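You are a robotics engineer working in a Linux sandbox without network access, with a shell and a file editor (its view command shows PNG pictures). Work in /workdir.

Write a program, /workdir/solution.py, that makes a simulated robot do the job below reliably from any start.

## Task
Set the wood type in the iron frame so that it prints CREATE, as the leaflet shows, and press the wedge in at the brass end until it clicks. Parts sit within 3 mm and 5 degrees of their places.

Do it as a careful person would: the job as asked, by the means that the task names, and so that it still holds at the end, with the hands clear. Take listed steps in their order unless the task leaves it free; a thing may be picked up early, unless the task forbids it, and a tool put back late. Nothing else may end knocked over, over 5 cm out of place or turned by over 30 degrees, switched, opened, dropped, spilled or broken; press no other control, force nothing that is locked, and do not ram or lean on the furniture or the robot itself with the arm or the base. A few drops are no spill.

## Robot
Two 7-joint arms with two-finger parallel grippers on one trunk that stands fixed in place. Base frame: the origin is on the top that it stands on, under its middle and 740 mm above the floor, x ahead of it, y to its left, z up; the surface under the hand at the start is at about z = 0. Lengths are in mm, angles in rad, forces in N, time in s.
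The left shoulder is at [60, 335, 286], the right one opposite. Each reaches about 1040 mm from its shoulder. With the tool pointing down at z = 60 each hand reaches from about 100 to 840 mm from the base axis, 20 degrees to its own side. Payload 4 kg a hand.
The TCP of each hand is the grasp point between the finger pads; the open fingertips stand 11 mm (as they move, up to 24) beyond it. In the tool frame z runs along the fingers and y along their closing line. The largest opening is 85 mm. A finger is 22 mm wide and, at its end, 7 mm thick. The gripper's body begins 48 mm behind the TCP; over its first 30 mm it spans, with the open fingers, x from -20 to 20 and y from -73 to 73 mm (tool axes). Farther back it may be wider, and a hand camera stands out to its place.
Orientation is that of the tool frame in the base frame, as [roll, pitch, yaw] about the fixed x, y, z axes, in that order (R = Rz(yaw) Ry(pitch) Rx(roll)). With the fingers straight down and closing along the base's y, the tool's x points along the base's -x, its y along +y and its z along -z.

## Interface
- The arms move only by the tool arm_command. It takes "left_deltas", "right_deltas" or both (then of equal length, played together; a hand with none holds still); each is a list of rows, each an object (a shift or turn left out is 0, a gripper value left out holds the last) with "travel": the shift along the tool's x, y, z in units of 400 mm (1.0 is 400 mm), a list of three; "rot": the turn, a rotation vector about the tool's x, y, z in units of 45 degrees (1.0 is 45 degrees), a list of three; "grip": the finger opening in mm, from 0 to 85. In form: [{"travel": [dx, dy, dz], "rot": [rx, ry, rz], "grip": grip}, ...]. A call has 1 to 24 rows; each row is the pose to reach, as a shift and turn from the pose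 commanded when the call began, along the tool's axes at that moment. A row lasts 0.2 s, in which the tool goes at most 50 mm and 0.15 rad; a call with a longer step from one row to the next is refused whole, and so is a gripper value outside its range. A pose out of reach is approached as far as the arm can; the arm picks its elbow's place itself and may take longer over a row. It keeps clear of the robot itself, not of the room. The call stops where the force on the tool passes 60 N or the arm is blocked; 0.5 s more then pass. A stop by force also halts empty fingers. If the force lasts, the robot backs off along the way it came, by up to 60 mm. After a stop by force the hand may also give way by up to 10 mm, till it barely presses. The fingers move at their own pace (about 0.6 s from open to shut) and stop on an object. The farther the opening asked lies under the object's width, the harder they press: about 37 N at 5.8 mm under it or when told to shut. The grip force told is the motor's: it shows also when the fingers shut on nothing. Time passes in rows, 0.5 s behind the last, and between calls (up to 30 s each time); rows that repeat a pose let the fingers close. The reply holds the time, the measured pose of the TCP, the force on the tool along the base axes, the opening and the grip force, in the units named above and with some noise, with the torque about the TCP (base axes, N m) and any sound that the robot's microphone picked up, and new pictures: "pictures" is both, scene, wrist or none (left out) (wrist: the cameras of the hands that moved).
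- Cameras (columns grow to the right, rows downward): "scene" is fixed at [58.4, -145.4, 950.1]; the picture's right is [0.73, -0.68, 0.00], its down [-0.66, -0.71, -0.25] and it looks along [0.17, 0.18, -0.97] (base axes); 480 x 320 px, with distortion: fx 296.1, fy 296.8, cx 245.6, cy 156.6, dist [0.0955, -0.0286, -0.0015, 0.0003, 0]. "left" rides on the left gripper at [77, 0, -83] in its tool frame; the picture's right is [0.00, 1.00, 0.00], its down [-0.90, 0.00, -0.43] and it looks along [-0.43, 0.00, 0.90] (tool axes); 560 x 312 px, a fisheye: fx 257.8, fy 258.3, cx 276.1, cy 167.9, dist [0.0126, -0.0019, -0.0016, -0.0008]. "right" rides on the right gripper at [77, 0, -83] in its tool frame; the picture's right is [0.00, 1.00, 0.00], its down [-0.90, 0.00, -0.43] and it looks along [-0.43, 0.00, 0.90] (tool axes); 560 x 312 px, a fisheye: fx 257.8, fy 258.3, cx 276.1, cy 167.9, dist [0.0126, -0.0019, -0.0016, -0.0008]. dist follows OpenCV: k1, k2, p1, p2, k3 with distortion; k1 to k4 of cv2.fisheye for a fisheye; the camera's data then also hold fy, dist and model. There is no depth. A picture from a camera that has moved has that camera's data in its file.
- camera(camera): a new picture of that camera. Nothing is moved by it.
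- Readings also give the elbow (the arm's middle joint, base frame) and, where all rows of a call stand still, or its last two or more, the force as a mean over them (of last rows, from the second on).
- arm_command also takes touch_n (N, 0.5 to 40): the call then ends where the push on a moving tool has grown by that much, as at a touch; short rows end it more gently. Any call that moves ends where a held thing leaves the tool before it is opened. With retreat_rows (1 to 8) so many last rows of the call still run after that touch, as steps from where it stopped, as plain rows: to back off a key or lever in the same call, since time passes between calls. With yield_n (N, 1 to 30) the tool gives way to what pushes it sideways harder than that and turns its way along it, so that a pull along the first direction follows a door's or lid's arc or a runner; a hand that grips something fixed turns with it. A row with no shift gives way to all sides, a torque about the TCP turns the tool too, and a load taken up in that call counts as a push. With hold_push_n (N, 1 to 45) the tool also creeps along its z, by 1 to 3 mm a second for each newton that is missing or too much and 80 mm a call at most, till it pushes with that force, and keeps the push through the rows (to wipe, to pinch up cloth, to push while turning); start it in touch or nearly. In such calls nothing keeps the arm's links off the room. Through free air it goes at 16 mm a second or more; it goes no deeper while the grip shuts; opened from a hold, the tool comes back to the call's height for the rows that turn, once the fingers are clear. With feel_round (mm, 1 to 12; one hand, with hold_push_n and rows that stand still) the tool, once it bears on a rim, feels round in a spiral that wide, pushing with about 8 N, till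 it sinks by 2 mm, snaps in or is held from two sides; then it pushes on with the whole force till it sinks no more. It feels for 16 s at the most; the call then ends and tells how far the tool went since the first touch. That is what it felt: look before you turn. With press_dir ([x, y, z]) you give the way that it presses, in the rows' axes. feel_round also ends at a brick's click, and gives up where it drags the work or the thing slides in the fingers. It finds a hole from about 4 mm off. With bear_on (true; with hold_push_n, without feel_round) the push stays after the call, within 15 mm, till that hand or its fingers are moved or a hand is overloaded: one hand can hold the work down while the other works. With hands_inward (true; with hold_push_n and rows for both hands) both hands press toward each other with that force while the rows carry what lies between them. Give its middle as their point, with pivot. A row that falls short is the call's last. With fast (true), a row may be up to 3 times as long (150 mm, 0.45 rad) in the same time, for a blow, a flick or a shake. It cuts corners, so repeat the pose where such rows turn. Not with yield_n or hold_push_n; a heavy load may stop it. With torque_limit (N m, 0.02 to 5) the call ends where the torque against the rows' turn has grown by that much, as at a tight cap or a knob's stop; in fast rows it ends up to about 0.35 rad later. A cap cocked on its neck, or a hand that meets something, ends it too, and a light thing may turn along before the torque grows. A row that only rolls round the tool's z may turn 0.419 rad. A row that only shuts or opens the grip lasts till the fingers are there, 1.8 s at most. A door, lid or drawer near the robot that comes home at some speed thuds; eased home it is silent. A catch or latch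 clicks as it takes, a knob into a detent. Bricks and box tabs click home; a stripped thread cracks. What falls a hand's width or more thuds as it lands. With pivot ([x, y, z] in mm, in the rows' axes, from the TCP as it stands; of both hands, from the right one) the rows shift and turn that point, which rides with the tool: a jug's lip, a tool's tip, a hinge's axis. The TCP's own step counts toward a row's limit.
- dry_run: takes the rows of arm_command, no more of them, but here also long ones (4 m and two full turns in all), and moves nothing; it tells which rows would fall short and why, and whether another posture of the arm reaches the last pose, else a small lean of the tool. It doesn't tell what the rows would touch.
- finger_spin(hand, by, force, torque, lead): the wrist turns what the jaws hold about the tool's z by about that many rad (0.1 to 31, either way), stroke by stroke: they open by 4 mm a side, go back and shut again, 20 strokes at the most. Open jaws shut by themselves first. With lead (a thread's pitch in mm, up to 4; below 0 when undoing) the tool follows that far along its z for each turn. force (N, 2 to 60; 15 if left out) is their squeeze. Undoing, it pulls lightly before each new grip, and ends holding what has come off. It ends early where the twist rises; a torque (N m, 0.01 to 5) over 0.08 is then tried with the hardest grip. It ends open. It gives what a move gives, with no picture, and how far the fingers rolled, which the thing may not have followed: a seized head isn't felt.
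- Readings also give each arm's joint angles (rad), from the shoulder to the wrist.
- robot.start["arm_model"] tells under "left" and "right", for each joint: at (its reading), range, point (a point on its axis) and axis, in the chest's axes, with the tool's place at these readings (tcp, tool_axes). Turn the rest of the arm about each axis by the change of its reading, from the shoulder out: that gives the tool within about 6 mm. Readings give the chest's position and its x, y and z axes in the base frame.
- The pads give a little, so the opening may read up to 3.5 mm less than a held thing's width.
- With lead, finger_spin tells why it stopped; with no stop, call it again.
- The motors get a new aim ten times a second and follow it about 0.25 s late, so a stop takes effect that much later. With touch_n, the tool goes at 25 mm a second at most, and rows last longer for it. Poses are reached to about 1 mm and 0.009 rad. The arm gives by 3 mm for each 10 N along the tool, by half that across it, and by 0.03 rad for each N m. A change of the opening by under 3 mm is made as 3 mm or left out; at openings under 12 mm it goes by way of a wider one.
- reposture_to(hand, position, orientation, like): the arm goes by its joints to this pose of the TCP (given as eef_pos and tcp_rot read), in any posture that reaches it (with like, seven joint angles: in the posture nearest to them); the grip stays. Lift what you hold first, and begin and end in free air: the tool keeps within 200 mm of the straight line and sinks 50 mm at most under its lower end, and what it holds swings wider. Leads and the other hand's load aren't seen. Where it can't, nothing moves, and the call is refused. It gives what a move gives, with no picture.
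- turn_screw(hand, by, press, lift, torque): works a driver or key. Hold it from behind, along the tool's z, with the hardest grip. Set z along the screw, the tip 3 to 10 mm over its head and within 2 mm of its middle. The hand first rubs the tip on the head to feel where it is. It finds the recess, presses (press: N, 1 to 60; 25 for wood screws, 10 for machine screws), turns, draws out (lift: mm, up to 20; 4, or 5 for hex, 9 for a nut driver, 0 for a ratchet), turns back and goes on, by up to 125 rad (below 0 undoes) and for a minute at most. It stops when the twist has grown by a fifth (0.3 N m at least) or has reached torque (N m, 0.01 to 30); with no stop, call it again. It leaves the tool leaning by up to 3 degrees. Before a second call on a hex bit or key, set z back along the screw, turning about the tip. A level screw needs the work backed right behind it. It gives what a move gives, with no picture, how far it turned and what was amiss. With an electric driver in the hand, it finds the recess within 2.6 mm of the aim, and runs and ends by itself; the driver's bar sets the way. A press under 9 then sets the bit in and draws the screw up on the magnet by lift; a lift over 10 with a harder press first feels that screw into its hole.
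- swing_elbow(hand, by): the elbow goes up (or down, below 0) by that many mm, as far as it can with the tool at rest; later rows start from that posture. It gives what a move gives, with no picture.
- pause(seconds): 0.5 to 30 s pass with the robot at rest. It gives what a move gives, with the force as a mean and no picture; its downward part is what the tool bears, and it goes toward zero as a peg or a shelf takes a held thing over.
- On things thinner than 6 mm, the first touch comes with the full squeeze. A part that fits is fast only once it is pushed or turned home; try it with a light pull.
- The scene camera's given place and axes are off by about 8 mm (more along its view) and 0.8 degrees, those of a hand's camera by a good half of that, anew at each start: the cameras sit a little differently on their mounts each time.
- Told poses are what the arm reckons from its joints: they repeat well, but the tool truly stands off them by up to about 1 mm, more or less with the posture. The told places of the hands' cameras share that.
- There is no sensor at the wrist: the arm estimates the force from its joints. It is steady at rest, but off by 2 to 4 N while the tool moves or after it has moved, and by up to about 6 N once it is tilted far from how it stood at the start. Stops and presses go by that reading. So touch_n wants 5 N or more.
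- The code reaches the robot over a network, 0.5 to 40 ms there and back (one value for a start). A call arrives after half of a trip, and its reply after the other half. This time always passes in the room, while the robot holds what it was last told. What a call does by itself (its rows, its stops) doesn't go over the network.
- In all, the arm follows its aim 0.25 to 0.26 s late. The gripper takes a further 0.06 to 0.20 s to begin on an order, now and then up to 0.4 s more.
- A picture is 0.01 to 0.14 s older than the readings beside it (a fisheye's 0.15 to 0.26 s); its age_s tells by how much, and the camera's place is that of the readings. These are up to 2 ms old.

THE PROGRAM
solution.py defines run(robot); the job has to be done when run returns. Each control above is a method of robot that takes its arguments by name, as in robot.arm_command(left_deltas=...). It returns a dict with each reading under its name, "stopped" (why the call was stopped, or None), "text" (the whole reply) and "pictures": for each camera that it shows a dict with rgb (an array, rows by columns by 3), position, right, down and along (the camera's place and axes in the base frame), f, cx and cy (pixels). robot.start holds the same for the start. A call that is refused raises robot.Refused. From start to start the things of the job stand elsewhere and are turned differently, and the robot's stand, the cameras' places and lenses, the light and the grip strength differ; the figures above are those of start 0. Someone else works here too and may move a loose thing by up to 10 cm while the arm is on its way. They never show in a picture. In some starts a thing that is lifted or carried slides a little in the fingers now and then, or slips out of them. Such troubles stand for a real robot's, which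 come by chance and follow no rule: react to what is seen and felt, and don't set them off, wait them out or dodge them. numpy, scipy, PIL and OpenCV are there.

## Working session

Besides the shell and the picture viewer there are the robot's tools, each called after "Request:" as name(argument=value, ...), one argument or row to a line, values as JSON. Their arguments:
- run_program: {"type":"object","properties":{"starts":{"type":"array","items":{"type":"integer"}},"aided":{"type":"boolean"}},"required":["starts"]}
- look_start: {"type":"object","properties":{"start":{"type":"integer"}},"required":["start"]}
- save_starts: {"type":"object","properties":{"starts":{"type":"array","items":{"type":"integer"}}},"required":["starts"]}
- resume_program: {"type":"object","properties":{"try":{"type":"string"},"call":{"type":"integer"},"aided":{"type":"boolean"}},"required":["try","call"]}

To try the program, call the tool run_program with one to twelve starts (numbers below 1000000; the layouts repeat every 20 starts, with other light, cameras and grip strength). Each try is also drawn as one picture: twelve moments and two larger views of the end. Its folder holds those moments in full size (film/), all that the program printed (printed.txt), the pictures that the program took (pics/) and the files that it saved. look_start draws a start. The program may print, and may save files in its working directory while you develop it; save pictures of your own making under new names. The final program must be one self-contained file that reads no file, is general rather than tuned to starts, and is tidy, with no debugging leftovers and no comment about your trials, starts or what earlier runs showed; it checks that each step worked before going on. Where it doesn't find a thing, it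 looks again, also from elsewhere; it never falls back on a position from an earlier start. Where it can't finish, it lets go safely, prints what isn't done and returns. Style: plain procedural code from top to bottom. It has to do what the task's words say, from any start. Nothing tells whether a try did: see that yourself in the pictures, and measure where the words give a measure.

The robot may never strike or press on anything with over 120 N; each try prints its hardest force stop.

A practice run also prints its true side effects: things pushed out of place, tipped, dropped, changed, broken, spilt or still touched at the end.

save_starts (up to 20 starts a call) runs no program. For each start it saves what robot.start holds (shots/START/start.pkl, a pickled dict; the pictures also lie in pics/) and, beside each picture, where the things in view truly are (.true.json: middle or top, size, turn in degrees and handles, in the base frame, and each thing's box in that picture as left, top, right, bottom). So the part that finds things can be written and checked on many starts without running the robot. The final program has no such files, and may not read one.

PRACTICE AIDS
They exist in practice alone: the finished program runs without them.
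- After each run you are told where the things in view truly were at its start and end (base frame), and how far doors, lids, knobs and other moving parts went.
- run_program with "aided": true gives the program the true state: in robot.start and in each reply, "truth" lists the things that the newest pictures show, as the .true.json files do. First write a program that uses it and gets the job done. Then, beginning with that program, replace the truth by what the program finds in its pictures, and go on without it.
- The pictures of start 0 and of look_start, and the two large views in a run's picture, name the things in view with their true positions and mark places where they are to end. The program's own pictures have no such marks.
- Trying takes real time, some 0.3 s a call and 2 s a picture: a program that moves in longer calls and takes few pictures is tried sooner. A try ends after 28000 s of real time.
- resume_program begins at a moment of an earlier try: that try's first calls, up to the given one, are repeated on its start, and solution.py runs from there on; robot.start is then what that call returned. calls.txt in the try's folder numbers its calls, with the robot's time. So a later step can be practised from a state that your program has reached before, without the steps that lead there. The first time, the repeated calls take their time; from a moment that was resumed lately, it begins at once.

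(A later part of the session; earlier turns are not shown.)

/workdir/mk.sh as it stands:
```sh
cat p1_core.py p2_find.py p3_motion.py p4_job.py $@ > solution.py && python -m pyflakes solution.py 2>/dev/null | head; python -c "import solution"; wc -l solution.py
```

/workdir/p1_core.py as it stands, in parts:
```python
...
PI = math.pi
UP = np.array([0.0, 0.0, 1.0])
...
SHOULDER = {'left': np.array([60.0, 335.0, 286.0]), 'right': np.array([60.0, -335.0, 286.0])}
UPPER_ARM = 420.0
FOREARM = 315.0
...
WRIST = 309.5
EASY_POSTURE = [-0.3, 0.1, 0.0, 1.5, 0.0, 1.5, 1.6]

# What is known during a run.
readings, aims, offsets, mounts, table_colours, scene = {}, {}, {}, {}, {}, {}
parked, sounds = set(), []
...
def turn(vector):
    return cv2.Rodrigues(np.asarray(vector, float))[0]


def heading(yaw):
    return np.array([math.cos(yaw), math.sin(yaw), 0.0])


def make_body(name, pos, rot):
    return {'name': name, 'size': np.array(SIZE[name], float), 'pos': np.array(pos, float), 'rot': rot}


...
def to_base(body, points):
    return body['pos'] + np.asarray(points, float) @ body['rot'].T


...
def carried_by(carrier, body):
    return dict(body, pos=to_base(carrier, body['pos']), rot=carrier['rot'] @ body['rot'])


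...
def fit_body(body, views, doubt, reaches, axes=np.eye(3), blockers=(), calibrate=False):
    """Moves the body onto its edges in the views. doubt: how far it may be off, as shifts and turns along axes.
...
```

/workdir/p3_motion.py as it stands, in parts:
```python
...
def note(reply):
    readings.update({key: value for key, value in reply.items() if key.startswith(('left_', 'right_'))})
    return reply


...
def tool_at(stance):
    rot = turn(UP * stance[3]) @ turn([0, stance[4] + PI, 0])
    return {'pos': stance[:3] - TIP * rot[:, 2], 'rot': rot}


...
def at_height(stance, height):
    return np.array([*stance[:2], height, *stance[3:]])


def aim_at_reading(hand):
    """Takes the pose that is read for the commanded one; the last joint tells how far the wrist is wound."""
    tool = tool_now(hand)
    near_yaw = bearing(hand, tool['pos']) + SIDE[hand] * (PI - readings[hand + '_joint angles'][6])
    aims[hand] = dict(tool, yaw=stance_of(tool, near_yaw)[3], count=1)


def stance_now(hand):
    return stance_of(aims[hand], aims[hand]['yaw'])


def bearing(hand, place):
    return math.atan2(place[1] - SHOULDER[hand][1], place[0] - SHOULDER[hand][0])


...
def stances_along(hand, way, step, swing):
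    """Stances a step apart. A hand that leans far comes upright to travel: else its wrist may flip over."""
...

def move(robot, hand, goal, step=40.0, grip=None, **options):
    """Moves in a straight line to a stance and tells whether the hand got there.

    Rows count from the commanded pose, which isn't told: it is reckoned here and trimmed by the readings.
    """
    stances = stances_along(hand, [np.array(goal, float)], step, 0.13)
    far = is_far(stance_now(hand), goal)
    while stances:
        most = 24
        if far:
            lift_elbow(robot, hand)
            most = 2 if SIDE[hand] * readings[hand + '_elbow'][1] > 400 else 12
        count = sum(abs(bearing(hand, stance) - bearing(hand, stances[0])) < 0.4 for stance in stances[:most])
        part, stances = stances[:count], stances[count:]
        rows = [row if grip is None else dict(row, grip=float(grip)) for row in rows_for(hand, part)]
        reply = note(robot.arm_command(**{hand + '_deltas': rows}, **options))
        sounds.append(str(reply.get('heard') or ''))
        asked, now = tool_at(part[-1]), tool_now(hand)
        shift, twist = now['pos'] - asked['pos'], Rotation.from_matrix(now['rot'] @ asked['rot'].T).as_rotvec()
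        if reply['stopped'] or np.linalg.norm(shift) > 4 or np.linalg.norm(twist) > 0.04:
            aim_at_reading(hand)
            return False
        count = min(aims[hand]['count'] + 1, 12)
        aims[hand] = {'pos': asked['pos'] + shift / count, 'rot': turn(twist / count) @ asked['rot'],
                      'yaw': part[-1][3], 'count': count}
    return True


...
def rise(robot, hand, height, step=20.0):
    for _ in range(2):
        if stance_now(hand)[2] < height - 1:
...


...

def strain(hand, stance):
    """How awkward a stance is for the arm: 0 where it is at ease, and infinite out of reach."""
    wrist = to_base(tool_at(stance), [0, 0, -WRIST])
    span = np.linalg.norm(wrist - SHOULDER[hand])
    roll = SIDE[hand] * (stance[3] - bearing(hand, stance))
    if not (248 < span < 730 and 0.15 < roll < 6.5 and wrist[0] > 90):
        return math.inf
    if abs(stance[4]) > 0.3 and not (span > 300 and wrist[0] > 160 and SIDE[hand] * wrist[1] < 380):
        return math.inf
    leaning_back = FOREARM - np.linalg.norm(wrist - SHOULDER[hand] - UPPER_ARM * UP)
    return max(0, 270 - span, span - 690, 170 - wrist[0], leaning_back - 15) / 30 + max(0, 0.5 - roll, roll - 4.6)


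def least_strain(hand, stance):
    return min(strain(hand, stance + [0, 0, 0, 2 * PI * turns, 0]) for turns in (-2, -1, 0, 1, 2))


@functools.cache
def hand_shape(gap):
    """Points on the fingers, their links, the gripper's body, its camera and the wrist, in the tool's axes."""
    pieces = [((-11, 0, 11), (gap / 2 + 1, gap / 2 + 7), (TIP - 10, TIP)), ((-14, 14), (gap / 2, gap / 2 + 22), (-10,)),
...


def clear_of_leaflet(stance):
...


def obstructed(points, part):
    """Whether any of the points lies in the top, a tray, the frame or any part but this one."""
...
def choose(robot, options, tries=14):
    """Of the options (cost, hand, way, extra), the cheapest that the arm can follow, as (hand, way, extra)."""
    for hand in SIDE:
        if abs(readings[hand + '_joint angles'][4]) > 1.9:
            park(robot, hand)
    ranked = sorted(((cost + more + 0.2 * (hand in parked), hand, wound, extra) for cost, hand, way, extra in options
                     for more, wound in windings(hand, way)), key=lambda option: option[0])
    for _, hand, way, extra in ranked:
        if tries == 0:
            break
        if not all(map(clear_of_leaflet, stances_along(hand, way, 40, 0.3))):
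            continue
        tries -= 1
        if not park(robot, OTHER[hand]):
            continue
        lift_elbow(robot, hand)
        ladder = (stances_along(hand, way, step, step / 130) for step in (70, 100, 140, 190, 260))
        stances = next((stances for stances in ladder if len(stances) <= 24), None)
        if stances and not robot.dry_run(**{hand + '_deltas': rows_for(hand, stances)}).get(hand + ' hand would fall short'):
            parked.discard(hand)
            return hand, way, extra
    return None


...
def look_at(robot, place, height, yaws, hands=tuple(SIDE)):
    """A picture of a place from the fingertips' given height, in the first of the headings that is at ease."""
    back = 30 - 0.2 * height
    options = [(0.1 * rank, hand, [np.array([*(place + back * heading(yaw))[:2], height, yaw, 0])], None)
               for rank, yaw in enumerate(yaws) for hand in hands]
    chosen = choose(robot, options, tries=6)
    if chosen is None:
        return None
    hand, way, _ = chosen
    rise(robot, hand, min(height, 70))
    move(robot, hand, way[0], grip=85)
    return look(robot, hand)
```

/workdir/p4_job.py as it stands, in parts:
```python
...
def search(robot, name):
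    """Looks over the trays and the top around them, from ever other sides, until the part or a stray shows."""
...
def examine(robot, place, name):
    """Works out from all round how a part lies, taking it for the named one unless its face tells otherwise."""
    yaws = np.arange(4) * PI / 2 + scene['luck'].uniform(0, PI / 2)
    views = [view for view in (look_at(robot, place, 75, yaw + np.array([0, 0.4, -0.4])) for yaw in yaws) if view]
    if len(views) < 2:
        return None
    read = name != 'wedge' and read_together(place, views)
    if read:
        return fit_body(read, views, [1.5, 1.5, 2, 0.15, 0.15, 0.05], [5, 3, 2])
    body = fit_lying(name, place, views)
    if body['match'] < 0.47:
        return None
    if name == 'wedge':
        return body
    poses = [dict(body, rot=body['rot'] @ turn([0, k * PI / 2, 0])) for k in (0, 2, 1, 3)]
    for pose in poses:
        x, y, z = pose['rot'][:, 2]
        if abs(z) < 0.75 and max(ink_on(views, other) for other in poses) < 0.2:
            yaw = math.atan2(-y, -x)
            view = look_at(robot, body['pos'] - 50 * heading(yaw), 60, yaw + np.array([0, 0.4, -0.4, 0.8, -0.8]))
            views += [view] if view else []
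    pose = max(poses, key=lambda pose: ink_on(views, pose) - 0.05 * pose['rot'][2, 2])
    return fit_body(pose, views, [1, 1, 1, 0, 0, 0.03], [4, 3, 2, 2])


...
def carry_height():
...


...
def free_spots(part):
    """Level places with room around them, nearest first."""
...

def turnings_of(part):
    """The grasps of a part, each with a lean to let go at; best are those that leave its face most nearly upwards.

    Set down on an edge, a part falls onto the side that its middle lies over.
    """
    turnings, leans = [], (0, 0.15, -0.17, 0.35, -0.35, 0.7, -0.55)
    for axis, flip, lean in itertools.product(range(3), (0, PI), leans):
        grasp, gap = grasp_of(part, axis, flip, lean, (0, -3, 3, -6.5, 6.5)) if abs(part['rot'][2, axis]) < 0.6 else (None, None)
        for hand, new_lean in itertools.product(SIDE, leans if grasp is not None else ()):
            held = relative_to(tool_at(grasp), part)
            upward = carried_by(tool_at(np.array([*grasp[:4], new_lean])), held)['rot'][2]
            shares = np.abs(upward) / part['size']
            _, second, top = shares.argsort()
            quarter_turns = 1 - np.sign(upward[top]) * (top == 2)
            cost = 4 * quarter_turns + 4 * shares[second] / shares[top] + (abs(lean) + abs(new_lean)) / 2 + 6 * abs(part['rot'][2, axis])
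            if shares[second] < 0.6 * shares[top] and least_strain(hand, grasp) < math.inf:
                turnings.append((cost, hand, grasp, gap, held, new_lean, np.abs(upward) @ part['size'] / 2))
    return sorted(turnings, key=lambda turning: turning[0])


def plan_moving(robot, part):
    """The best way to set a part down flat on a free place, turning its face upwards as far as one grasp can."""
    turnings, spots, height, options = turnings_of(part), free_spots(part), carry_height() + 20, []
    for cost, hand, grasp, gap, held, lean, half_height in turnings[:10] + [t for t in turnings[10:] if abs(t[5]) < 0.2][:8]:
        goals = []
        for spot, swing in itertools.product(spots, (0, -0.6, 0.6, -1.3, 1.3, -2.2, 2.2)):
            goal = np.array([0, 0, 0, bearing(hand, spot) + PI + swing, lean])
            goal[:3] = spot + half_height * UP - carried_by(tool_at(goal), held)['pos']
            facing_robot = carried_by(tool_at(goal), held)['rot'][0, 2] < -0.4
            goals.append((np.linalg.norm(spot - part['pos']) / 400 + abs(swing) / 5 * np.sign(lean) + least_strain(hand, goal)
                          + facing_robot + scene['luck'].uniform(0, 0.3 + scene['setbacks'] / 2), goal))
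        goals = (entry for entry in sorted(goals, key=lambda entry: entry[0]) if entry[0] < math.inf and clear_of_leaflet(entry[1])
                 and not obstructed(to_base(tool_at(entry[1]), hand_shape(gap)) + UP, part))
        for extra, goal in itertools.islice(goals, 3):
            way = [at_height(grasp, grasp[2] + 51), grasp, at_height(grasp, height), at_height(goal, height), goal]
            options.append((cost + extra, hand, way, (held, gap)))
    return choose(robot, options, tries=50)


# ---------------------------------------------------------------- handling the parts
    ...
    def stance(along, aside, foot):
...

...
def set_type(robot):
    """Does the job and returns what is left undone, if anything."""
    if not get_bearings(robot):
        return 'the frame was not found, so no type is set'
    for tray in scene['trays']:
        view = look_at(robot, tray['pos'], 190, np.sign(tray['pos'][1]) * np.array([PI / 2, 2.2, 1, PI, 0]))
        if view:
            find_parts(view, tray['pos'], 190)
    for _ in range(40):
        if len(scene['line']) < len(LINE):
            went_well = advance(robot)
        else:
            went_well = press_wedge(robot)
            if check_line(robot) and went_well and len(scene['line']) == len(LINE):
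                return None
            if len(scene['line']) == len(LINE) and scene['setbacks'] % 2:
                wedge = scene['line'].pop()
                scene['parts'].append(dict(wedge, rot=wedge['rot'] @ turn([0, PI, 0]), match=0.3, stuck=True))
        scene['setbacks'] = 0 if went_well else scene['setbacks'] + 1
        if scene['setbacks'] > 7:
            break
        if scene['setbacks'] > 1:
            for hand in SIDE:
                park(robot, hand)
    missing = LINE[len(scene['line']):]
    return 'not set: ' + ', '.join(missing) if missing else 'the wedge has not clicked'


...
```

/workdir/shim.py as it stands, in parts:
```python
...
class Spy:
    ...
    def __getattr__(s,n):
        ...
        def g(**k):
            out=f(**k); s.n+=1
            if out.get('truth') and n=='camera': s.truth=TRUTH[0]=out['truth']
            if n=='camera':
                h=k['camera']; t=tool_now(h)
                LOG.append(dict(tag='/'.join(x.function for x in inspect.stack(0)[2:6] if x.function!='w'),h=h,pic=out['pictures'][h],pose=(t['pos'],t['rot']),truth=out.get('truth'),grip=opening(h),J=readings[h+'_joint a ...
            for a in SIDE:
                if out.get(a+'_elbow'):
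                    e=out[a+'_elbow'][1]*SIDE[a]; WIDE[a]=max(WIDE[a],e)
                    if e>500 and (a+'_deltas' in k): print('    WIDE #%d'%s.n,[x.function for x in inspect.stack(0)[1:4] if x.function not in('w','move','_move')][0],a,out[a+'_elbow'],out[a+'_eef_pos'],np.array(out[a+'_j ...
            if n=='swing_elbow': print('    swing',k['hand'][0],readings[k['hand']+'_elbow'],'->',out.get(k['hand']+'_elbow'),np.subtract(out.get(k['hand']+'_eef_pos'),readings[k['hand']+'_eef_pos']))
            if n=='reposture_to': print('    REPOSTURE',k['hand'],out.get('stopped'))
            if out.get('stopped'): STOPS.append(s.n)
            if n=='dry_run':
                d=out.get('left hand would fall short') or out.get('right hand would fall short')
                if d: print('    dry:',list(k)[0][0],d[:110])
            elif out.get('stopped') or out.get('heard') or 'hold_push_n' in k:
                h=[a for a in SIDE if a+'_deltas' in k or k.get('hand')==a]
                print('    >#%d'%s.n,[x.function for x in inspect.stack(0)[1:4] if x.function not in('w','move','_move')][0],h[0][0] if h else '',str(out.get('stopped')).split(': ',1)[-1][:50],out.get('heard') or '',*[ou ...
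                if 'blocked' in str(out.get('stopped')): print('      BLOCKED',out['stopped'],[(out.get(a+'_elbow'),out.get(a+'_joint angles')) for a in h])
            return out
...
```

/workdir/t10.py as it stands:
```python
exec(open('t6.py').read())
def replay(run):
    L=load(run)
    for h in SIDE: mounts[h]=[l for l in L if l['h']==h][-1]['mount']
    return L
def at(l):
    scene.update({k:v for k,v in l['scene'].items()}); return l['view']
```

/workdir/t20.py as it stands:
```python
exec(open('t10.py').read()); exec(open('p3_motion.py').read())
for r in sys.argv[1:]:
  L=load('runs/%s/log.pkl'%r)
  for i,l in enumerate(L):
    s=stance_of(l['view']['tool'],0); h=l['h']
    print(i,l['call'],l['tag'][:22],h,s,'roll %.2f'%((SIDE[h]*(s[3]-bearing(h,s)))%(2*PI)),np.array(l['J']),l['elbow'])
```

```bash
cd /workdir && python t20.py 016_start10 | cut -c1-170 | sed -n 33,60p; sed -n '/STEP #223/,$p' runs/016_start10/printed.txt | cut -c1-220 | head -120
```

```text
32 232 look_at/search/next_pa left [334.78 304.2  190.3    1.57  -0.  ] roll 1.68 [ 0.34  0.04  0.26  2.15 -0.01  0.95  1.5 ] [79.9, 329.0, 706.1]
33 239 look_at/search/next_pa right [ 329.67 -179.17  189.3    -1.57    0.  ] roll 2.10 [ 0.41  0.13 -0.09  2.06  0.01  0.96  1.05] [110.1, -314.2, 702.8]
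34 248 look_at/search/next_pa left [219.72  31.65 189.8    1.57   0.  ] roll 2.66 [ 0.91  0.2  -0.19  1.98  0.04  0.97  0.45] [114.0, 270.0, 699.0]
35 252 look_at/<genexpr>/exam left [281.42 -28.04  75.1    0.61  -0.  ] roll 1.63 [ 0.79  0.57 -0.32  1.88  0.26  0.73  1.27] [221.9, 173.0, 640.9]
36 257 look_at/<genexpr>/exam left [260.57 -23.82  74.9    2.18   0.  ] roll 3.24 [ 1.14  0.52  0.12  1.94 -0.09  0.69  0.  ] [153.1, 143.1, 650.9]
37 269 look_at/<genexpr>/exam right [256.68 -46.15  75.3   -2.53  -0.  ] roll 3.50 [ 0.9   0.42 -0.07  2.13  0.05  0.59 -0.4 ] [170.9, -198.0, 670.1]
38 275 look_at/<genexpr>/exam right [277.3  -49.01  75.4   -0.96  -0.  ] roll 1.88 [ 0.69  0.46 -0.29  2.1   0.22  0.61  1.05] [205.0, -217.9, 665.1]
39 279 look_at/examine/advanc right [275.45  -5.41  60.2   -1.83   0.  ] roll 2.82 [ 0.96  0.52 -0.02  2.01  0.02  0.61  0.32] [184.1, -162.1, 650.9]
40 284 pick/pick/advance right [275.37 -38.69  68.58   2.89  -0.35] roll 4.34 [ 0.87  0.59  0.27  1.94 -0.52  0.93 -0.5 ] [217.0, -154.2, 634.0]
41 301 look_at/look_again/adv right [301.99 108.87 149.6    0.38  -0.  ] roll 0.70 [ 0.65  0.68 -0.7   1.5   0.47  1.13  2.06] [273.0, -175.8, 614.1]
42 307 look_at/check_line/adv right [322.21  12.53 110.2   -1.32   0.  ] roll 2.24 [ 1.19  0.51  0.39  1.83 -0.26  0.85  1.16] [143.1, -139.9, 652.1]
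43 318 look_at/<genexpr>/exam left [308.99 128.19  74.6    1.53  -0.  ] roll 2.23 [ 0.87  0.39  0.25  2.22 -0.17  0.56  1.11] [167.1, 210.9, 675.0]
44 324 look_at/<genexpr>/exam left [293.25 113.24  74.6    3.1   -0.  ] roll 3.86 [ 1.17  0.41  0.55  2.23 -0.38  0.59 -0.29] [132.1, 175.0, 670.1]
45 335 look_at/<genexpr>/exam right [307.82  96.83  75.6   -1.61   0.  ] roll 2.66 [ 1.31  0.68  0.43  1.66 -0.35  0.88  0.79] [135.0, -73.2, 610.8]
46 340 look_at/<genexpr>/exam right [322.7  111.62  75.4   -0.04  -0.  ] roll 1.08 [1.03 0.7  0.   1.57 0.   0.87 2.07] [203.1, -100.9, 609.0]
47 346 pick/pick/advance right [309.97  96.11  67.53  -2.66  -0.17] roll 3.71 [ 1.26  0.81  0.5   1.47 -0.46  1.14 -0.16] [158.0, -40.1, 575.1]
48 353 look_at/look_again/adv right [309.77  96.   149.8    2.89  -0.  ] roll 4.44 [ 1.43  0.61  0.64  1.57 -0.4   1.1  -0.95] [101.0, -89.1, 627.9]
49 359 look_at/check_line/adv right [321.89  12.7  109.9   -1.33  -0.  ] roll 2.25 [ 0.61  0.54 -0.43  1.81  0.29  0.85  0.62] [238.0, -212.0, 648.0]
50 370 look_at/<genexpr>/exam left [322.31 118.56  75.1    0.33   0.  ] roll 1.02 [ 0.59  0.41 -0.11  2.16  0.08  0.57  2.06] [203.1, 241.0, 672.0]
51 375 look_at/<genexpr>/exam left [302.69 127.52  74.8    1.9    0.  ] roll 2.61 [ 0.94  0.38  0.32  2.24 -0.23  0.55  0.8 ] [157.9, 206.0, 676.1]
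52 381 look_at/<genexpr>/exam left [293.9  108.29  74.5   -2.81  -0.  ] roll 4.24 [ 1.24  0.43  0.64  2.23 -0.45  0.61 -0.6 ] [123.9, 162.1, 667.2]
53 392 look_at/<genexpr>/exam right [313.09  98.65  75.2   -1.24   0.  ] roll 2.29 [ 0.78  0.72 -0.42  1.61  0.35  0.88  0.57] [259.9, -142.1, 604.9]
54 397 pick/pick/advance right [307.85 112.61  60.91  -1.45   0.7 ] roll 2.51 [ 0.13  0.88 -0.82  2.14  0.1  -0.07  0.98] [379.0, -296.0, 558.0]
STEP #223 T pic 32 setbacks 1
    swing park right True [-0.1  0.2  0.3  1.3 -0.1  1.6  1.7]
  find_parts K(280.3 382.4 16.5 -100° s0.89) E(272.7 312.6 16.5 0° s0.86) flower(355.4 313.2 16.5 105° s0.93)
    swing park left True [ 0.1  0.2  0.6  1.3 -0.1  1.6  1.7]
  find_parts N(273.6 -261.5 16.5 -80° s0.89) wedge(351.5 -191.5 16.5 0°)
    swing park right True [-0.   0.2  0.4  1.3 -0.1  1.6  1.7]
  find_parts stray(268.9 -36.5 10.5 0°)
  search None
    swing park left True [ 0.2  0.2  0.7  1.3 -0.1  1.7  1.7]
    swing r [225.8, -231.1, 660.1] -> [200.0, -214.0, 665.2] [-0.9  0.3 -0.4]
  examine T(267.4 -36.4 12.4 75° up[-1.0, 0.0, 0.0] m0.63) face[0.3 1.  0. ]
     truth letter t block [269.0, -36.0, 12.0] 90.0 tilt 90
  plan_moving right [275.4 -38.5  17.1  -3.4  -0.3] -> [301.8 109.   16.7   0.1  -0.3] gap 28
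     fit pick T [-0.  -0.2] 0.4° m0.77
  pick [275.6 -38.5  17.1  -3.4  -0.3]
  find_parts stray(309.0 111.6 10.5 0°)
    swing r [273.0, -175.8, 614.1] -> [181.1, -136.0, 639.0] [-0.3  0.   0.2]
     fit check_line frame [ 0.  -0.1] -0.1° m0.88
  line C-0 R-0 E-1 A-0
  find_parts stray(307.8 112.4 10.5 0°)
  advance False
    swing park right True [ 0.4  0.2  1.   1.3 -0.2  1.7  1.8]
STEP #312 T pic 43 setbacks 2
    swing l [123.1, 162.1, 667.1] -> [135.9, 180.1, 672.2] [ 0.2 -0.1  0. ]
    swing park left True [ 0.   0.2  0.4  1.3 -0.1  1.6  1.7]
  examine A(310.1 96.6 19.1 -63° m0.05 s0.69)
     truth letter t block [309.0, 110.0, 12.0] 103.0 tilt 90
  plan_moving right [309.8  96.5  16.6  -2.7  -0.2] -> [370.3 129.7   8.   -0.9  -0.2] gap 43
    swing r [135.9, -46.9, 588.1] -> [160.1, -61.8, 593.9] [0.6 0.3 0.2]
     fit pick A [-0.1  0.2] -0.1° m0.03
  pick None
    swing r [157.2, -42.0, 575.9] -> [172.8, -53.2, 581.9] [0.1 0.3 0. ]
  find_parts stray(305.5 112.4 10.5 0°)
    swing r [101.0, -89.1, 627.9] -> [165.2, -134.0, 643.0] [-0.3  0.4  0.4]
     fit check_line frame [0.  0.1] -0.0° m0.87
  line C-0 R-0 E-1 A-0
  find_parts stray(307.8 113.0 10.5 0°)
  advance False
    swing park right True [-0.3  0.2 -0.   1.3  0.   1.6  1.6]
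STEP #364 T pic 50 setbacks 3
    swing l [116.9, 151.9, 662.9] -> [128.1, 166.8, 667.9] [-0.2  0.  -0.1]
    swing park left True [ 0.1  0.2  0.6  1.3 -0.1  1.6  1.7]
  examine T(307.9 111.0 11.9 -83° up[1.0, 0.0, -0.0] m0.79) face[ 0.1 -1.  -0. ]
     truth letter t block [309.0, 110.0, 12.0] 103.0 tilt 90
    swing r [259.9, -142.1, 604.9] -> [245.9, -135.1, 609.2] [ 0.   0.1 -0.1]
  plan_moving right [307.7 112.6  10.   -1.4   0.7] -> [310.9 109.1  11.6  -0.8  -0.6] gap 48
     fit pick T [0.  0.3] 0.2° m0.84
  pick [307.5 112.4  10.   -1.4   0.7]
    swing r [373.2, -300.9, 566.0] -> [264.9, -181.1, 622.2] [-0.2  0.5  0.1]
    swing r [116.1, -48.0, 592.9] -> [178.9, -89.0, 609.9] [ 0.1 -0.4  0.1]
    swing r [65.1, -45.1, 594.9] -> [139.0, -102.0, 631.1] [0.7 0.2 0. ]
    REPOSTURE right stopped (right hand): the arm was blocked (upper arm on something outside); the commanded pose is now the measured one
    >#418 park r the arm was blocked (upper arm on something outsid  [525.9, -373.8, 561.4] [0.8, -0.1, -1.1] 
      BLOCKED stopped (right hand): the arm was blocked (upper arm on something outside); the commanded pose is now the measured one [([-36.0, -518.0, 650.0], [1.052, -0.539, 1.36, 2.056, 1.728, -0.717, 0.332])]
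    swing park right False [ 1.1 -0.5  1.4  2.1  1.7 -0.7  0.3]
    swing r [-36.0, -518.0, 650.0] -> [54.0, -359.0, 705.9] [ 0.  -0.2  0.1]
    dry: r row 3, 4, 5 (row 3: joint 6 at its end (1 is at the shoulder); short by 7.0 mm and 0.349 rad; another posture 
Not done: the robot refused a move (row 1 steps farther than a row can; nothing moved).
pictures 55 cpu 45 widest elbow {'left': 386.0, 'right': 518.0}
............................................................................................................................................................................................................................
```

```bash
cd /workdir && cp -r p1_core.py p2_find.py p3_motion.py p4_job.py tmp/ && python - <<'E'
import re
def sub(f,a,b):
    s=open(f).read(); assert s.count(a)==1,(f,a,s.count(a)); open(f,'w').write(s.replace(a,b))
def subfn(f,name,new):
    s=open(f).read(); m=re.search(r'^def %s\(.*?(?=^\n\n|\Z)'%name,s,re.S|re.M); assert m,name
    open(f,'w').write(s[:m.start()]+new.strip('\n')+'\n'+s[m.end():])
subfn('p3_motion.py','strain','''
def strain(hand, stance):
    """How awkward a stance is for the arm: 0 where it is at ease, and infinite where it must not go.

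    The elbow tends into the plane of the tool. It has to stay by its shoulder, and the wrist has to stay bent.
    """
    tool = tool_at(stance)
    arm, fingers = to_base(tool, [0, 0, -WRIST]) - SHOULDER[hand], tool['rot'][:, 2]
    span = np.linalg.norm(arm)
    roll = SIDE[hand] * (stance[3] - bearing(hand, stance))
    if not (248 < span < 730 and 0.15 < roll < 6.5 and arm[0] > 30):
        return math.inf
    along, slant = (UPPER_ARM ** 2 - FOREARM ** 2 + span ** 2) / (2 * span), arm @ fingers / span
    elbow = arm * along / span + (arm * slant / span - fingers) * math.sqrt((UPPER_ARM ** 2 - along ** 2) / (1 - slant ** 2))
    bend = math.acos(slant) - math.acos((span - along) / FOREARM)
    if bend < 0.1 + 0.3 * abs(stance[4]) or SIDE[hand] * elbow[1] > 120:
        return math.inf
    behind = -elbow @ heading(bearing(hand, stance))
    return max(0, 270 - span, span - 690, 110 - arm[0], behind - 15) / 30 + max(0, 0.5 - roll, roll - 4.6)
''')
subfn('p3_motion.py','least_strain','''
def least_strain(hand, stance):
    """The strain of a stance with the wrist wound the better way."""
    roll = (SIDE[hand] * (stance[3] - bearing(hand, stance)) - 0.16) % (2 * PI) + 0.16
    return strain(hand, np.array([*stance[:3], bearing(hand, stance) + SIDE[hand] * roll, stance[4]]))
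''')
subfn('p3_motion.py','park','''
def reposture(robot, hand, place):
    """Goes to a place high up by the joints, into the posture with the elbow up and the wrist unwound."""
    tool = tool_at(np.array([*place, bearing(hand, place) + SIDE[hand] * PI / 2, 0]))
    with contextlib.suppress(robot.Refused):
        note(robot.reposture_to(hand=hand, position=tool['pos'].tolist(),
                                orientation=Rotation.from_matrix(tool['rot']).as_euler('xyz').tolist(),
                                like=[-SIDE[hand] * bearing(hand, place), 0.3, 0.0, 1.3, 0.0, 1.5, 1.6]))
        aim_at_reading(hand)


def shift_to(robot, hand, place):
    here = stance_now(hand)
    return move(robot, hand, [*place, here[3] + bearing(hand, place) - bearing(hand, here), 0], step=48)


def wrist_flipped(hand):
    return abs(readings[hand + '_joint angles'][4]) > 1.7


def park(robot, hand):
    """Takes the hand up and out to its own side, where the other arm can pass, and tells whether it is there."""
    if hand in parked:
        return True
    rise(robot, hand, 140)
    move(robot, hand, stance_now(hand) * [1, 1, 1, 1, 0])
    aside = 0 if wrist_flipped(hand) else np.clip(SIDE[hand] * stance_now(hand)[1], 0, 400)
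    above, place = [390, aside * SIDE[hand], 330], [430, 450 * SIDE[hand], 390]
    if not shift_to(robot, hand, above):
        rise(robot, hand, 330)
    if wrist_flipped(hand):
        reposture(robot, hand, [330, 0, 380])
    reposture(robot, hand, place)
    if np.linalg.norm(stance_now(hand)[:3] - place) < 30 or shift_to(robot, hand, place):
        parked.add(hand)
    return hand in parked
''')
sub('p3_motion.py',"if abs(readings[hand + '_joint angles'][4]) > 1.9:\n","if wrist_flipped(hand):\n")
sub('p1_core.py',"EASY_POSTURE = [-0.3, 0.1, 0.0, 1.5, 0.0, 1.5, 1.6]\n","")
sub('p3_motion.py','''    options = [(0.1 * rank, hand, [np.array([*(place + back * heading(yaw))[:2], height, yaw, 0])], None)
               for rank, yaw in enumerate(yaws) for hand in hands]
''','''    options = [(0.1 * rank + abs(out) / 40, hand,
                [np.array([*(place + back * heading(yaw) + out * heading(bearing(hand, place)))[:2], height, yaw, 0])], None)
               for rank, yaw in enumerate(yaws) for hand in hands for out in (0, 55, -45)]
''')
sub('p3_motion.py','''def move(robot, hand, goal''','''def level(robot, hand):
    """Turns the closing line level again if a move that was cut short has left it askew."""
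    askew = Rotation.from_matrix(aims[hand]['rot'].T @ tool_at(stance_now(hand))['rot']).as_rotvec()
    if np.linalg.norm(askew) > 0.06:
        shares = np.linspace(0, 1, math.ceil(np.linalg.norm(askew) / 0.135) + 1)[1:]
        note(robot.arm_command(**{hand + '_deltas': [{'rot': (share * askew / (PI / 4)).tolist()} for share in shares]}))
        aim_at_reading(hand)


def move(robot, hand, goal''')
sub('p3_motion.py',"    stances = stances_along(hand, [np.array(goal, float)], step, 0.13)\n","    level(robot, hand)\n    stances = stances_along(hand, [np.array(goal, float)], step, 0.13)\n")
sub('p4_job.py','''    if read:
        return fit_body(read, views, [1.5, 1.5, 2, 0.15, 0.15, 0.05], [5, 3, 2])
''','''    read = read and fit_body(read, views, [1.5, 1.5, 2, 0.15, 0.15, 0.05], [5, 3, 2])
    if read and (read['match'] > 0.45 or read['score'] > 0.85):
        return read
''')
sub('p4_job.py',"cost = 4 * quarter_turns + 4","cost = 6 * quarter_turns + 4")
sub('p4_job.py',"            if shares[second] < 0.6 * shares[top] and least_strain(hand, grasp) < math.inf:\n","            if shares[second] < 0.6 * shares[top] and within_reach(hand, grasp):\n")
sub('p4_job.py','''def turnings_of(part):''','''def within_reach(hand, stance):
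    return least_strain(hand, stance) < math.inf and clear_of_leaflet(stance)


def strain_of_righting(part):
    """The strain of the grasp that turns a part up from its side: the hand has to lean out over its face."""
    x, y, z = part['rot'][:, 2]
    if abs(z) > 0.75:
        return 0
    grasps = [np.array([*part['pos'], math.atan2(y, x) + flip + slack, lean])
              for flip, lean in ((0, 0.7), (PI, -0.55)) for slack in (-0.15, 0.15)]
    return min(3, *(max(least_strain(hand, grasp) if within_reach(hand, grasp) else math.inf for grasp in pair)
                    for hand in SIDE for pair in (grasps[:2], grasps[2:])))


def turnings_of(part):''')
subfn('p4_job.py','plan_moving','''
def plan_moving(robot, part):
    """The best way to set a part down flat on a free place, turning its face upwards as far as one grasp can."""
    turnings, spots, height, options = turnings_of(part), free_spots(part), carry_height() + 20, []
    for cost, hand, grasp, gap, held, lean, half_height in turnings[:10] + [t for t in turnings[10:] if abs(t[5]) < 0.2][:8]:
        goals = []
        for spot, yaw in itertools.product(spots, np.arange(12) * PI / 6):
            goal = np.array([0, 0, 0, yaw, lean])
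            goal[:3] = spot + half_height * UP - carried_by(tool_at(goal), held)['pos']
            if within_reach(hand, goal):
                goals.append((np.linalg.norm(spot - part['pos']) / 400 + least_strain(hand, goal) + scene['luck'].uniform(0, 0.4)
                              + strain_of_righting(carried_by(tool_at(goal), held)), goal))
        goals = (entry for entry in sorted(goals, key=lambda entry: entry[0])
                 if not obstructed(to_base(tool_at(entry[1]), hand_shape(gap)) + UP, part))
        for extra, goal in itertools.islice(goals, 3):
            way = [at_height(grasp, grasp[2] + 51), grasp, at_height(grasp, height), at_height(goal, height), goal]
            options.append((cost + extra + scene['luck'].uniform(0, scene['setbacks'] / 3), hand, way, (held, gap)))
    return choose(robot, options, tries=50)
''')
sub('p4_job.py',"for _ in range(40):","for _ in range(60):")
sub('p4_job.py',"if scene['setbacks'] > 7:","if scene['setbacks'] > 10:")
s=open('shim.py').read()
s=s.replace("if n=='reposture_to': print('    REPOSTURE',k['hand'],out.get('stopped'))","if n=='reposture_to': print('    REPOSTURE' if out.get('stopped') or wrist_flipped(k['hand']) else '    swing reposture',k['hand'],out.get('stopped'),np.array(readings[k['hand']+'_joint angles']),np.array(out[k['hand']+'_joint angles']),round(out['time']-s.t,1))\n            s.t=out.get('time',s.t)").replace("s.n=0","s.n=0; s.t=0")
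s=s.replace("            out=f(**k); s.n+=1\n","            try: out=f(**k); s.n+=1\n            except s.r.Refused as e: print('    REFUSED',n,e); raise\n")
open('shim.py','w').write(s)
E
sh mk.sh shim.py drop.py; cat > t28.py <<'E'
exec(open('t10.py').read()); exec(open('p3_motion.py').read()); exec(open('p4_job.py').read())
L=replay('runs/016_start3/log.pkl'); at(L[30]); print(scene['leaflet'][1].min())
for y in range(400,-401,-80):
    print('%4d'%y,' | '.join(''.join(str(int(strain_of_righting(make_body('A',[x,y,12],turn(UP*a)@turn([0,PI/2,0]))))).replace('3','.') for a in np.arange(-6,6)*PI/6) for x in (170,210,250,290,330,370,410)))
E
python t28.py
```

```text
1377 solution.py
474.0
 400 ....100..... | ..2.000..... | ..11000..... | .111000..... | .011000..... | .011000..... | .0100.0.....
 320 ....000..... | ...0000..... | ...0000..... | 11.0000..... | 00.0000..... | 00.0........ | 00.0........
 240 ...00001.... | ...0000..... | ..100000.... | 1..00000...1 | 0..00..0...0 | 0..0...0...0 | 0..........0
 160 ...0000000.. | ..200000002. | ..000000000. | 1.0000000001 | 0.000....100 | 0.00......00 | 0.0.......00
  80 ...0000000.. | ..200000002. | ..000000000. | ..0000000001 | ..000...0000 | ..00.....000 | ..0.......00
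   0 ...0000000.. | ..200000002. | ..000000000. | .10000000001 | .0000...0000 | .000.....000 | .00.......00
 -80 ...0000000.. | ..200000002. | ..000000000. | .1000000000. | .0000...000. | .000.....00. | .00.......0.
-160 ...0000000.. | ..200000002. | ..000000000. | 11000000000. | 0001....000. | 000......00. | 000.......0.
-240 .....10000.. | ......0000.. | .....000001. | 11...00000.. | 00......00.. | 00.......0.. | 00..........
-320 ......000... | ......0000.. | ......0000.. | 1.....0000.1 | 0.......00.0 | 0........0.0 | 0..........0
-400 ......001... | ......000.2. | ......00011. | ......000111 | ......000110 | ......0..110 | .........010
```

Request:
run_program(
  starts=[3,5,9,10],
  aided=true,
)

```text
start 3: the program ran to its end; ended at 2050 s after 1442 calls; force stops 0; side effects: none; picture: runs/017_start3/film.png
truly, at the start (base frame, mm): iron type frame middle [288.0, 13.0, 9.0], turned -75.0 degrees; letter c block middle [245.0, -171.0, 17.0], turned -87.0 degrees; letter r block middle [306.0, 208.0, 17.0], turned -102.0 degrees; letter e block middle [227.0, 281.0, 17.0], turned -2.0 degrees; letter a block middle [226.0, 209.0, 17.0], turned -88.0 degrees; letter t block middle [323.0, -176.0, 17.0], turned 79.0 degrees; letter e block middle [244.0, -243.0, 17.0], turned -105.0 degrees; flower block middle [309.0, 280.0, 17.0], turned -77.0 degrees; red wedge middle [322.0, -248.0, 16.0], turned -85.0 degrees; word stamp leaflet middle [564.0, -26.0, 133.0], turned -91.0 degrees; letter tray middle [289.0, 278.0, 6.0], turned -92.0 degrees; letter k block middle [236.0, 351.0, 17.0], turned -99.0 degrees; wedge tray middle [302.0, -244.0, 6.0], turned -93.0 degrees; letter n block middle [239.0, -313.0, 17.0], turned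 -84.0 degrees
truly, at the end (base frame, mm): iron type frame middle [289.0, 13.0, 9.0], turned -75.0 degrees; letter c block middle [309.0, -63.0, 20.0], turned -75.0 degrees; letter r block middle [303.0, -39.0, 20.0], turned -75.0 degrees; letter e block middle [297.0, -16.0, 20.0], turned -75.0 degrees; letter a block middle [290.0, 8.0, 20.0], turned -75.0 degrees; letter t block middle [283.0, 33.0, 20.0], turned -75.0 degrees; letter e block middle [278.0, 55.0, 20.0], turned -75.0 degrees; flower block middle [272.0, 76.0, 20.0], turned -75.0 degrees; red wedge middle [268.0, 93.0, 19.0], turned -75.0 degrees; pink t-shirt middle [265.0, 557.0, 22.0], its own corners (two of the hem, then the upper outer ends) [[288.0, 506.0, 3.0], [259.0, 561.0, 2.0], [327.0, 589.0, 1.0], [150.0, 513.0, 2.0]], the middle of its top edge [230.0, 602.0, 2.0], 22% lying open
  fit pick wedge [ 0.5 -0.3] -0.0° m0.91
  pick [ 322.1 -243.9   14.     1.7    0. ]
     fit seat wedge [-1.  0.] 0.0° m0.57
     fit seat frame [-0.   0.2] 0.1° m0.98
  seat True
    swing l [266.1, 257.3, 645.1] -> [226.0, 232.9, 659.9] [ 0.1  0.1 -0.3]
     fit check_line frame [ 0.1 -0.8] 0.1° m0.81
  line C-0 R-0 E-1 A-1 T-1 E-1 f-1 w+0
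  advance True
    swing l [232.0, 234.2, 658.1] -> [212.1, 221.1, 663.2] [ 0.1  0.  -0.4]
    >#1431 press_wedge l None snap [266.8, 94.8, 52.9] [-2.1, 4.7, 23.5] 25
    SHORT #1432 rise left [266.9  94.7  70.    1.8   0. ] [266.6  94.9  61.1   1.8  -0. ] [ 0.9  0.4  0.1  2.2 -0.1  0.5  0.5] [168.1, 202.9, 672.1]
  press_wedge True
     fit check_line frame [0.2 0.4] -0.1° m0.79
  line C-1 R-0 E-1 A-0 T-1 E-1 f-1 w+0
    swing reposture left None [ 0.5  0.4 -0.3  1.3  0.1  1.5  1.8] [-0.3  0.2  0.   1.3 -0.   1.6  1.6] 3.0
    swing park left True [-0.3  0.2  0.   1.3 -0.   1.6  1.6]
CREATE is set and the wedge has clicked.
pictures 174 cpu 251 widest elbow {'left': 385.0, 'right': 450.9}
..........................................................................................................................................................................................................................................................................................................................................................................................................................................................................................................................................................................................................................................................................................................................................................................................................................................................................................................................................................................................................................................................................................................................................................................................................................................................................................................................................................................................................................................................................................................

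start 5: the program ran to its end; ended at 1130 s after 893 calls; force stops 0; side effects: none; picture: runs/017_start5/film.png
truly, at the start (base frame, mm): iron type frame middle [307.0, 49.0, 9.0], turned 138.0 degrees; letter c block middle [287.0, -153.0, 17.0], turned -92.0 degrees; letter r block middle [351.0, 277.0, 17.0], turned -106.0 degrees; letter e block middle [277.0, 355.0, 17.0], turned -6.0 degrees; letter a block middle [271.0, 284.0, 17.0], turned -92.0 degrees; letter t block middle [364.0, -166.0, 17.0], turned 74.0 degrees; letter e block middle [279.0, -225.0, 17.0], turned -110.0 degrees; flower block middle [359.0, 348.0, 17.0], turned -81.0 degrees; red wedge middle [356.0, -238.0, 16.0], turned -90.0 degrees; wedge tray middle [337.0, -231.0, 6.0], turned -98.0 degrees; word stamp leaflet middle [611.0, 103.0, 133.0], turned -90.0 degrees; letter n block middle [267.0, -294.0, 17.0], turned -89.0 degrees; letter tray middle [339.0, 349.0, 6.0], turned -96.0 degrees; letter k block middle [291.0, 424.0, 17.0], turned -103.0 degrees
truly, at the end (base frame, mm): iron type frame middle [307.0, 49.0, 9.0], turned 138.0 degrees; letter c block middle [249.0, 101.0, 20.0], turned 138.0 degrees; letter r block middle [268.0, 84.0, 20.0], turned 138.0 degrees; letter e block middle [340.0, 19.0, 20.0], turned 138.0 degrees; letter a block middle [303.0, 52.0, 20.0], turned 138.0 degrees; letter t block middle [323.0, 34.0, 20.0], turned 138.0 degrees; letter e block middle [285.0, 68.0, 20.0], turned 138.0 degrees; flower block middle [163.0, 420.0, 12.0], turned -81.0 degrees; red wedge middle [356.0, -238.0, 16.0], turned -90.0 degrees; letter k block middle [291.0, 424.0, 17.0], turned -103.0 degrees; letter tray middle [339.0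, 349.0, 6.0], turned -96.0 degrees; pink t-shirt middle [315.0, 607.0, 22.0], its own corners (two of the hem, then the upper outer ends) [[338.0, 556.0, 3.0], [309.0, 611.0, 2.0], [377.0, 639.0, 1.0], [200.0, 563.0, 2.0]], the middle of its top edge [280.0, 652.0, 2.0], 22% lying open
r row 2, 3, 4 (row 2: the arm would meet the other arm; short by 31.0 mm and 0.419 rad; no clear posture reaches
    dry: r row 2, 3, 4, 5 (row 2: the arm would meet the other arm; short by 22.0 mm and 0.367 rad; no clear posture reac
    dry: r row 2, 3 (row 2: the arm would meet the other arm; short by 49.0 mm and 0.541 rad; no clear posture reaches th
  examine None
     truth flower block [163.0, 420.0, 12.0] -81.0 tilt 0
    swing r [233.0, -221.9, 654.1] -> [209.1, -210.0, 661.1] [-0.2  0.   0.2]
    swing reposture right None [ 0.5  0.4 -0.4  1.2  0.1  1.5  2.7] [-0.3  0.2  0.   1.3 -0.   1.6  1.6] 3.9
    swing park right True [-0.3  0.2  0.   1.3 -0.   1.6  1.6]
  find_parts K(290.3 425.3 16.5 -105° s0.94) flower(161.5 420.7 10.5 100° s0.97)
  advance False
    swing reposture left None [-0.3  0.1 -0.1  1.6  0.   1.4  2.4] [-0.3  0.2  0.1  1.3 -0.   1.6  1.6] 3.1
    swing park left True [-0.3  0.2  0.1  1.3 -0.   1.6  1.6]
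Not done: not set: flower, wedge.
pictures 107 cpu 110 widest elbow {'left': 397.0, 'right': 359.2}
..........................................................................................................................................................................................................................................................................................................................................................................................................................................................................................................................................................................................................................................................................................................................................................................................................................................................................................................................................................................................................................................................................................................................................................................................................................................................................................................................................................................................................................................................................................................

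start 9: the program ran to its end; ended at 2303 s after 2190 calls; force stops 0; side effects: none; picture: runs/017_start9/film.png
truly, at the start (base frame, mm): iron type frame middle [253.0, 11.0, 9.0], turned -180.0 degrees; letter c block middle [241.0, -178.0, 17.0], turned -85.0 degrees; letter r block middle [314.0, 231.0, 17.0], turned -97.0 degrees; letter e block middle [229.0, 296.0, 17.0], turned 3.0 degrees; letter a block middle [234.0, 224.0, 17.0], turned -83.0 degrees; letter t block middle [319.0, -182.0, 17.0], turned 81.0 degrees; letter e block middle [241.0, -250.0, 17.0], turned -103.0 degrees; flower block middle [310.0, 303.0, 17.0], turned -72.0 degrees; red wedge middle [319.0, -254.0, 16.0], turned -83.0 degrees; word stamp leaflet middle [546.0, -52.0, 133.0], turned -90.0 degrees; letter tray middle [290.0, 299.0, 6.0], turned -87.0 degrees; wedge tray middle [299.0, -249.0, 6.0], turned -91.0 degrees; letter n block middle [238.0, -320.0, 17.0], turned -82.0 degrees; letter k block middle [231.0, 366.0, 17.0], turned -94.0 degrees
truly, at the end (base frame, mm): iron type frame middle [253.0, 11.0, 9.0], turned -180.0 degrees; letter c block middle [174.0, 11.0, 20.0], turned -180.0 degrees; letter r block middle [199.0, 11.0, 20.0], turned -180.0 degrees; letter e block middle [223.0, 11.0, 20.0], turned -180.0 degrees; letter a block middle [248.0, 11.0, 20.0], turned -180.0 degrees; letter t block middle [274.0, 11.0, 20.0], turned 180.0 degrees; letter e block middle [212.0, -435.0, 11.0], turned 92.0 degrees; flower block middle [310.0, 303.0, 17.0], turned -72.0 degrees; red wedge middle [319.0, -254.0, 16.0], turned -83.0 degrees; pink t-shirt middle [265.0, 557.0, 22.0], its own corners (two of the hem, then the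 upper outer ends) [[288.0, 507.0, 3.0], [259.0, 561.0, 2.0], [327.0, 590.0, 1.0], [150.0, 513.0, 2.0]], the middle of its top edge [230.0, 602.0, 2.0], 22% lying open
t the shoulder); short by 68.0 mm and 0.192 rad; another
    dry: l row 14, 15, 18, 19 (row 14: joint 4 at its end (1 is at the shoulder); short by 67.0 mm and 0.192 rad; another
    dry: r row 6, 10, 11, 12, 13, 14, 15, 16 (row 6: joint 4 at its end (1 is at the shoulder); short by 32.0 mm and 0.10
    dry: r row 6, 10, 11, 12, 13, 14, 15, 16, 17 (row 6: joint 4 at its end (1 is at the shoulder); short by 23.0 mm and 
    dry: l row 14, 15, 18, 19 (row 14: joint 4 at its end (1 is at the shoulder); short by 67.0 mm and 0.017 rad; another
    dry: r row 6, 10, 11, 12, 13, 14, 15, 16, 17, 18 (row 6: joint 4 at its end (1 is at the shoulder); short by 23.0 mm 
    dry: r row 6, 10, 11, 12, 13, 14, 15, 16, 17, 18, 19 (row 6: joint 4 at its end (1 is at the shoulder); short by 22.0
    dry: l row 14, 15, 18, 19 (row 14: joint 4 at its end (1 is at the shoulder); short by 67.0 mm and 0.192 rad; another
  plan_moving None
  advance False
Not done: not set: E, flower, wedge.
pictures 210 cpu 305 widest elbow {'left': 371.2, 'right': 468.9}
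..........................................................................................................................................................................................................................................................................................................................................................................................................................................................................................................................................................................................................................................................................................................................................................................................................................................................................................................................................................................................................................................................................................................................................................................................................................................................................................................................................................................................................................................................................................................

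start 10: the program ran to its end; ended at 1558 s after 1110 calls; force stops 0; side effects: none; picture: runs/017_start10/film.png
truly, at the start (base frame, mm): iron type frame middle [321.0, 20.0, 9.0], turned -166.0 degrees; letter c block middle [269.0, -121.0, 17.0], turned -82.0 degrees; letter r block middle [355.0, 241.0, 17.0], turned -101.0 degrees; letter e block middle [274.0, 312.0, 17.0], turned -1.0 degrees; letter a block middle [275.0, 240.0, 17.0], turned -87.0 degrees; letter t block middle [347.0, -119.0, 17.0], turned 84.0 degrees; letter e block middle [274.0, -192.0, 17.0], turned -100.0 degrees; flower block middle [356.0, 313.0, 17.0], turned -76.0 degrees; red wedge middle [352.0, -191.0, 16.0], turned -80.0 degrees; letter tray middle [336.0, 312.0, 6.0], turned -91.0 degrees; word stamp leaflet middle [611.0, 35.0, 133.0], turned -89.0 degrees; wedge tray middle [332.0, -188.0, 6.0], turned -88.0 degrees; letter k block middle [281.0, 382.0, 17.0], turned -98.0 degrees; letter n block middle [275.0, -262.0, 17.0], turned -79.0 degrees; pink t-shirt middle [315.0, 607.0, 22.0], its own corners (two of the hem, then the upper outer ends) [[338.0, 557.0, 3.0], [309.0, 611.0, 2.0], [377.0, 640.0, 1.0], [200.0, 563.0, 2.0]], the middle of its top edge [280.0, 652.0, 2.0], 22% lying open
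truly, at the end (base frame, mm): iron type frame middle [321.0, 22.0, 9.0], turned -165.0 degrees; letter c block middle [245.0, 1.0, 20.0], turned -165.0 degrees; letter r block middle [269.0, 8.0, 20.0], turned -165.0 degrees; letter e block middle [292.0, 14.0, 20.0], turned -165.0 degrees; letter a block middle [316.0, 20.0, 20.0], turned -165.0 degrees; letter t block middle [341.0, 27.0, 20.0], turned -165.0 degrees; letter e block middle [363.0, 33.0, 20.0], turned -165.0 degrees; flower block middle [384.0, 38.0, 20.0], turned -165.0 degrees; red wedge middle [401.0, 43.0, 19.0], turned 15.0 degrees; letter k block middle [281.0, 382.0, 17.0], turned -98.0 degrees; pink t-shirt middle [315.0, 607.0, 22.0], its own corners (two of the hem, then the upper outer ends) [[338.0, 557.0, 3.0], [309.0, 611.0, 2.0], [377.0, 640.0, 1.0], [200.0, 563.0, 2.0]], the middle of its top edge [280.0, 652.0, 2.0], 22% lying open; letter tray middle [336.0, 312.0, 6.0], turned -91.0 degrees
 wedge [ 0.7 -0.1] 0.5° m0.88
  pick [ 351.7 -196.1   14.    -1.4    0. ]
    swing r [334.0, -208.0, 581.0] -> [250.1, -135.0, 607.1] [ 0.  -0.5  0.1]
     fit seat wedge [ 0.9 -0.2] 0.0° m0.67
     fit seat frame [ 0.4 -0.2] -0.1° m0.97
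  seat True
     fit check_line frame [-0.1  0.3] 0.1° m0.86
  line C+0 R+0 E-1 A+0 T-0 E-1 f-1 w-0
  advance True
    swing r [155.2, -39.2, 575.1] -> [198.9, -88.0, 601.1] [-0.5  0.2  0.5]
    >#1099 press_wedge r None snap [406.0, 44.9, 53.0] [-5.7, -5.8, 24.7] 25
    SHORT #1100 rise right [405.9  45.8  70.   -2.9  -0. ] [404.3  45.   56.3  -2.9   0. ] [ 1.1  0.7  0.4  1.6 -0.4  0.9 -0.3] [203.1, -82.1, 593.9]
  press_wedge True
     fit check_line frame [-0.1  0.2] -0.0° m0.83
  line C+0 R+0 E-1 A-1 T-0 E-1 f-1 w-0
    swing reposture right None [ 0.8  0.4  0.   1.2 -0.   1.5  0.9] [-0.3  0.2 -0.   1.3  0.   1.6  1.6] 3.6
    swing park right True [-0.3  0.2 -0.   1.3  0.   1.6  1.6]
CREATE is set and the wedge has clicked.
pictures 134 cpu 136 widest elbow {'left': 386.0, 'right': 362.1}
..........................................................................................................................................................................................................................................................................................................................................................................................................................................................................................................................................................................................................................................................................................................................................................................................................................................................................................................................................................................................................................................................................................................................................................................................................................................................................................................................................................................................................................................................................................................
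```

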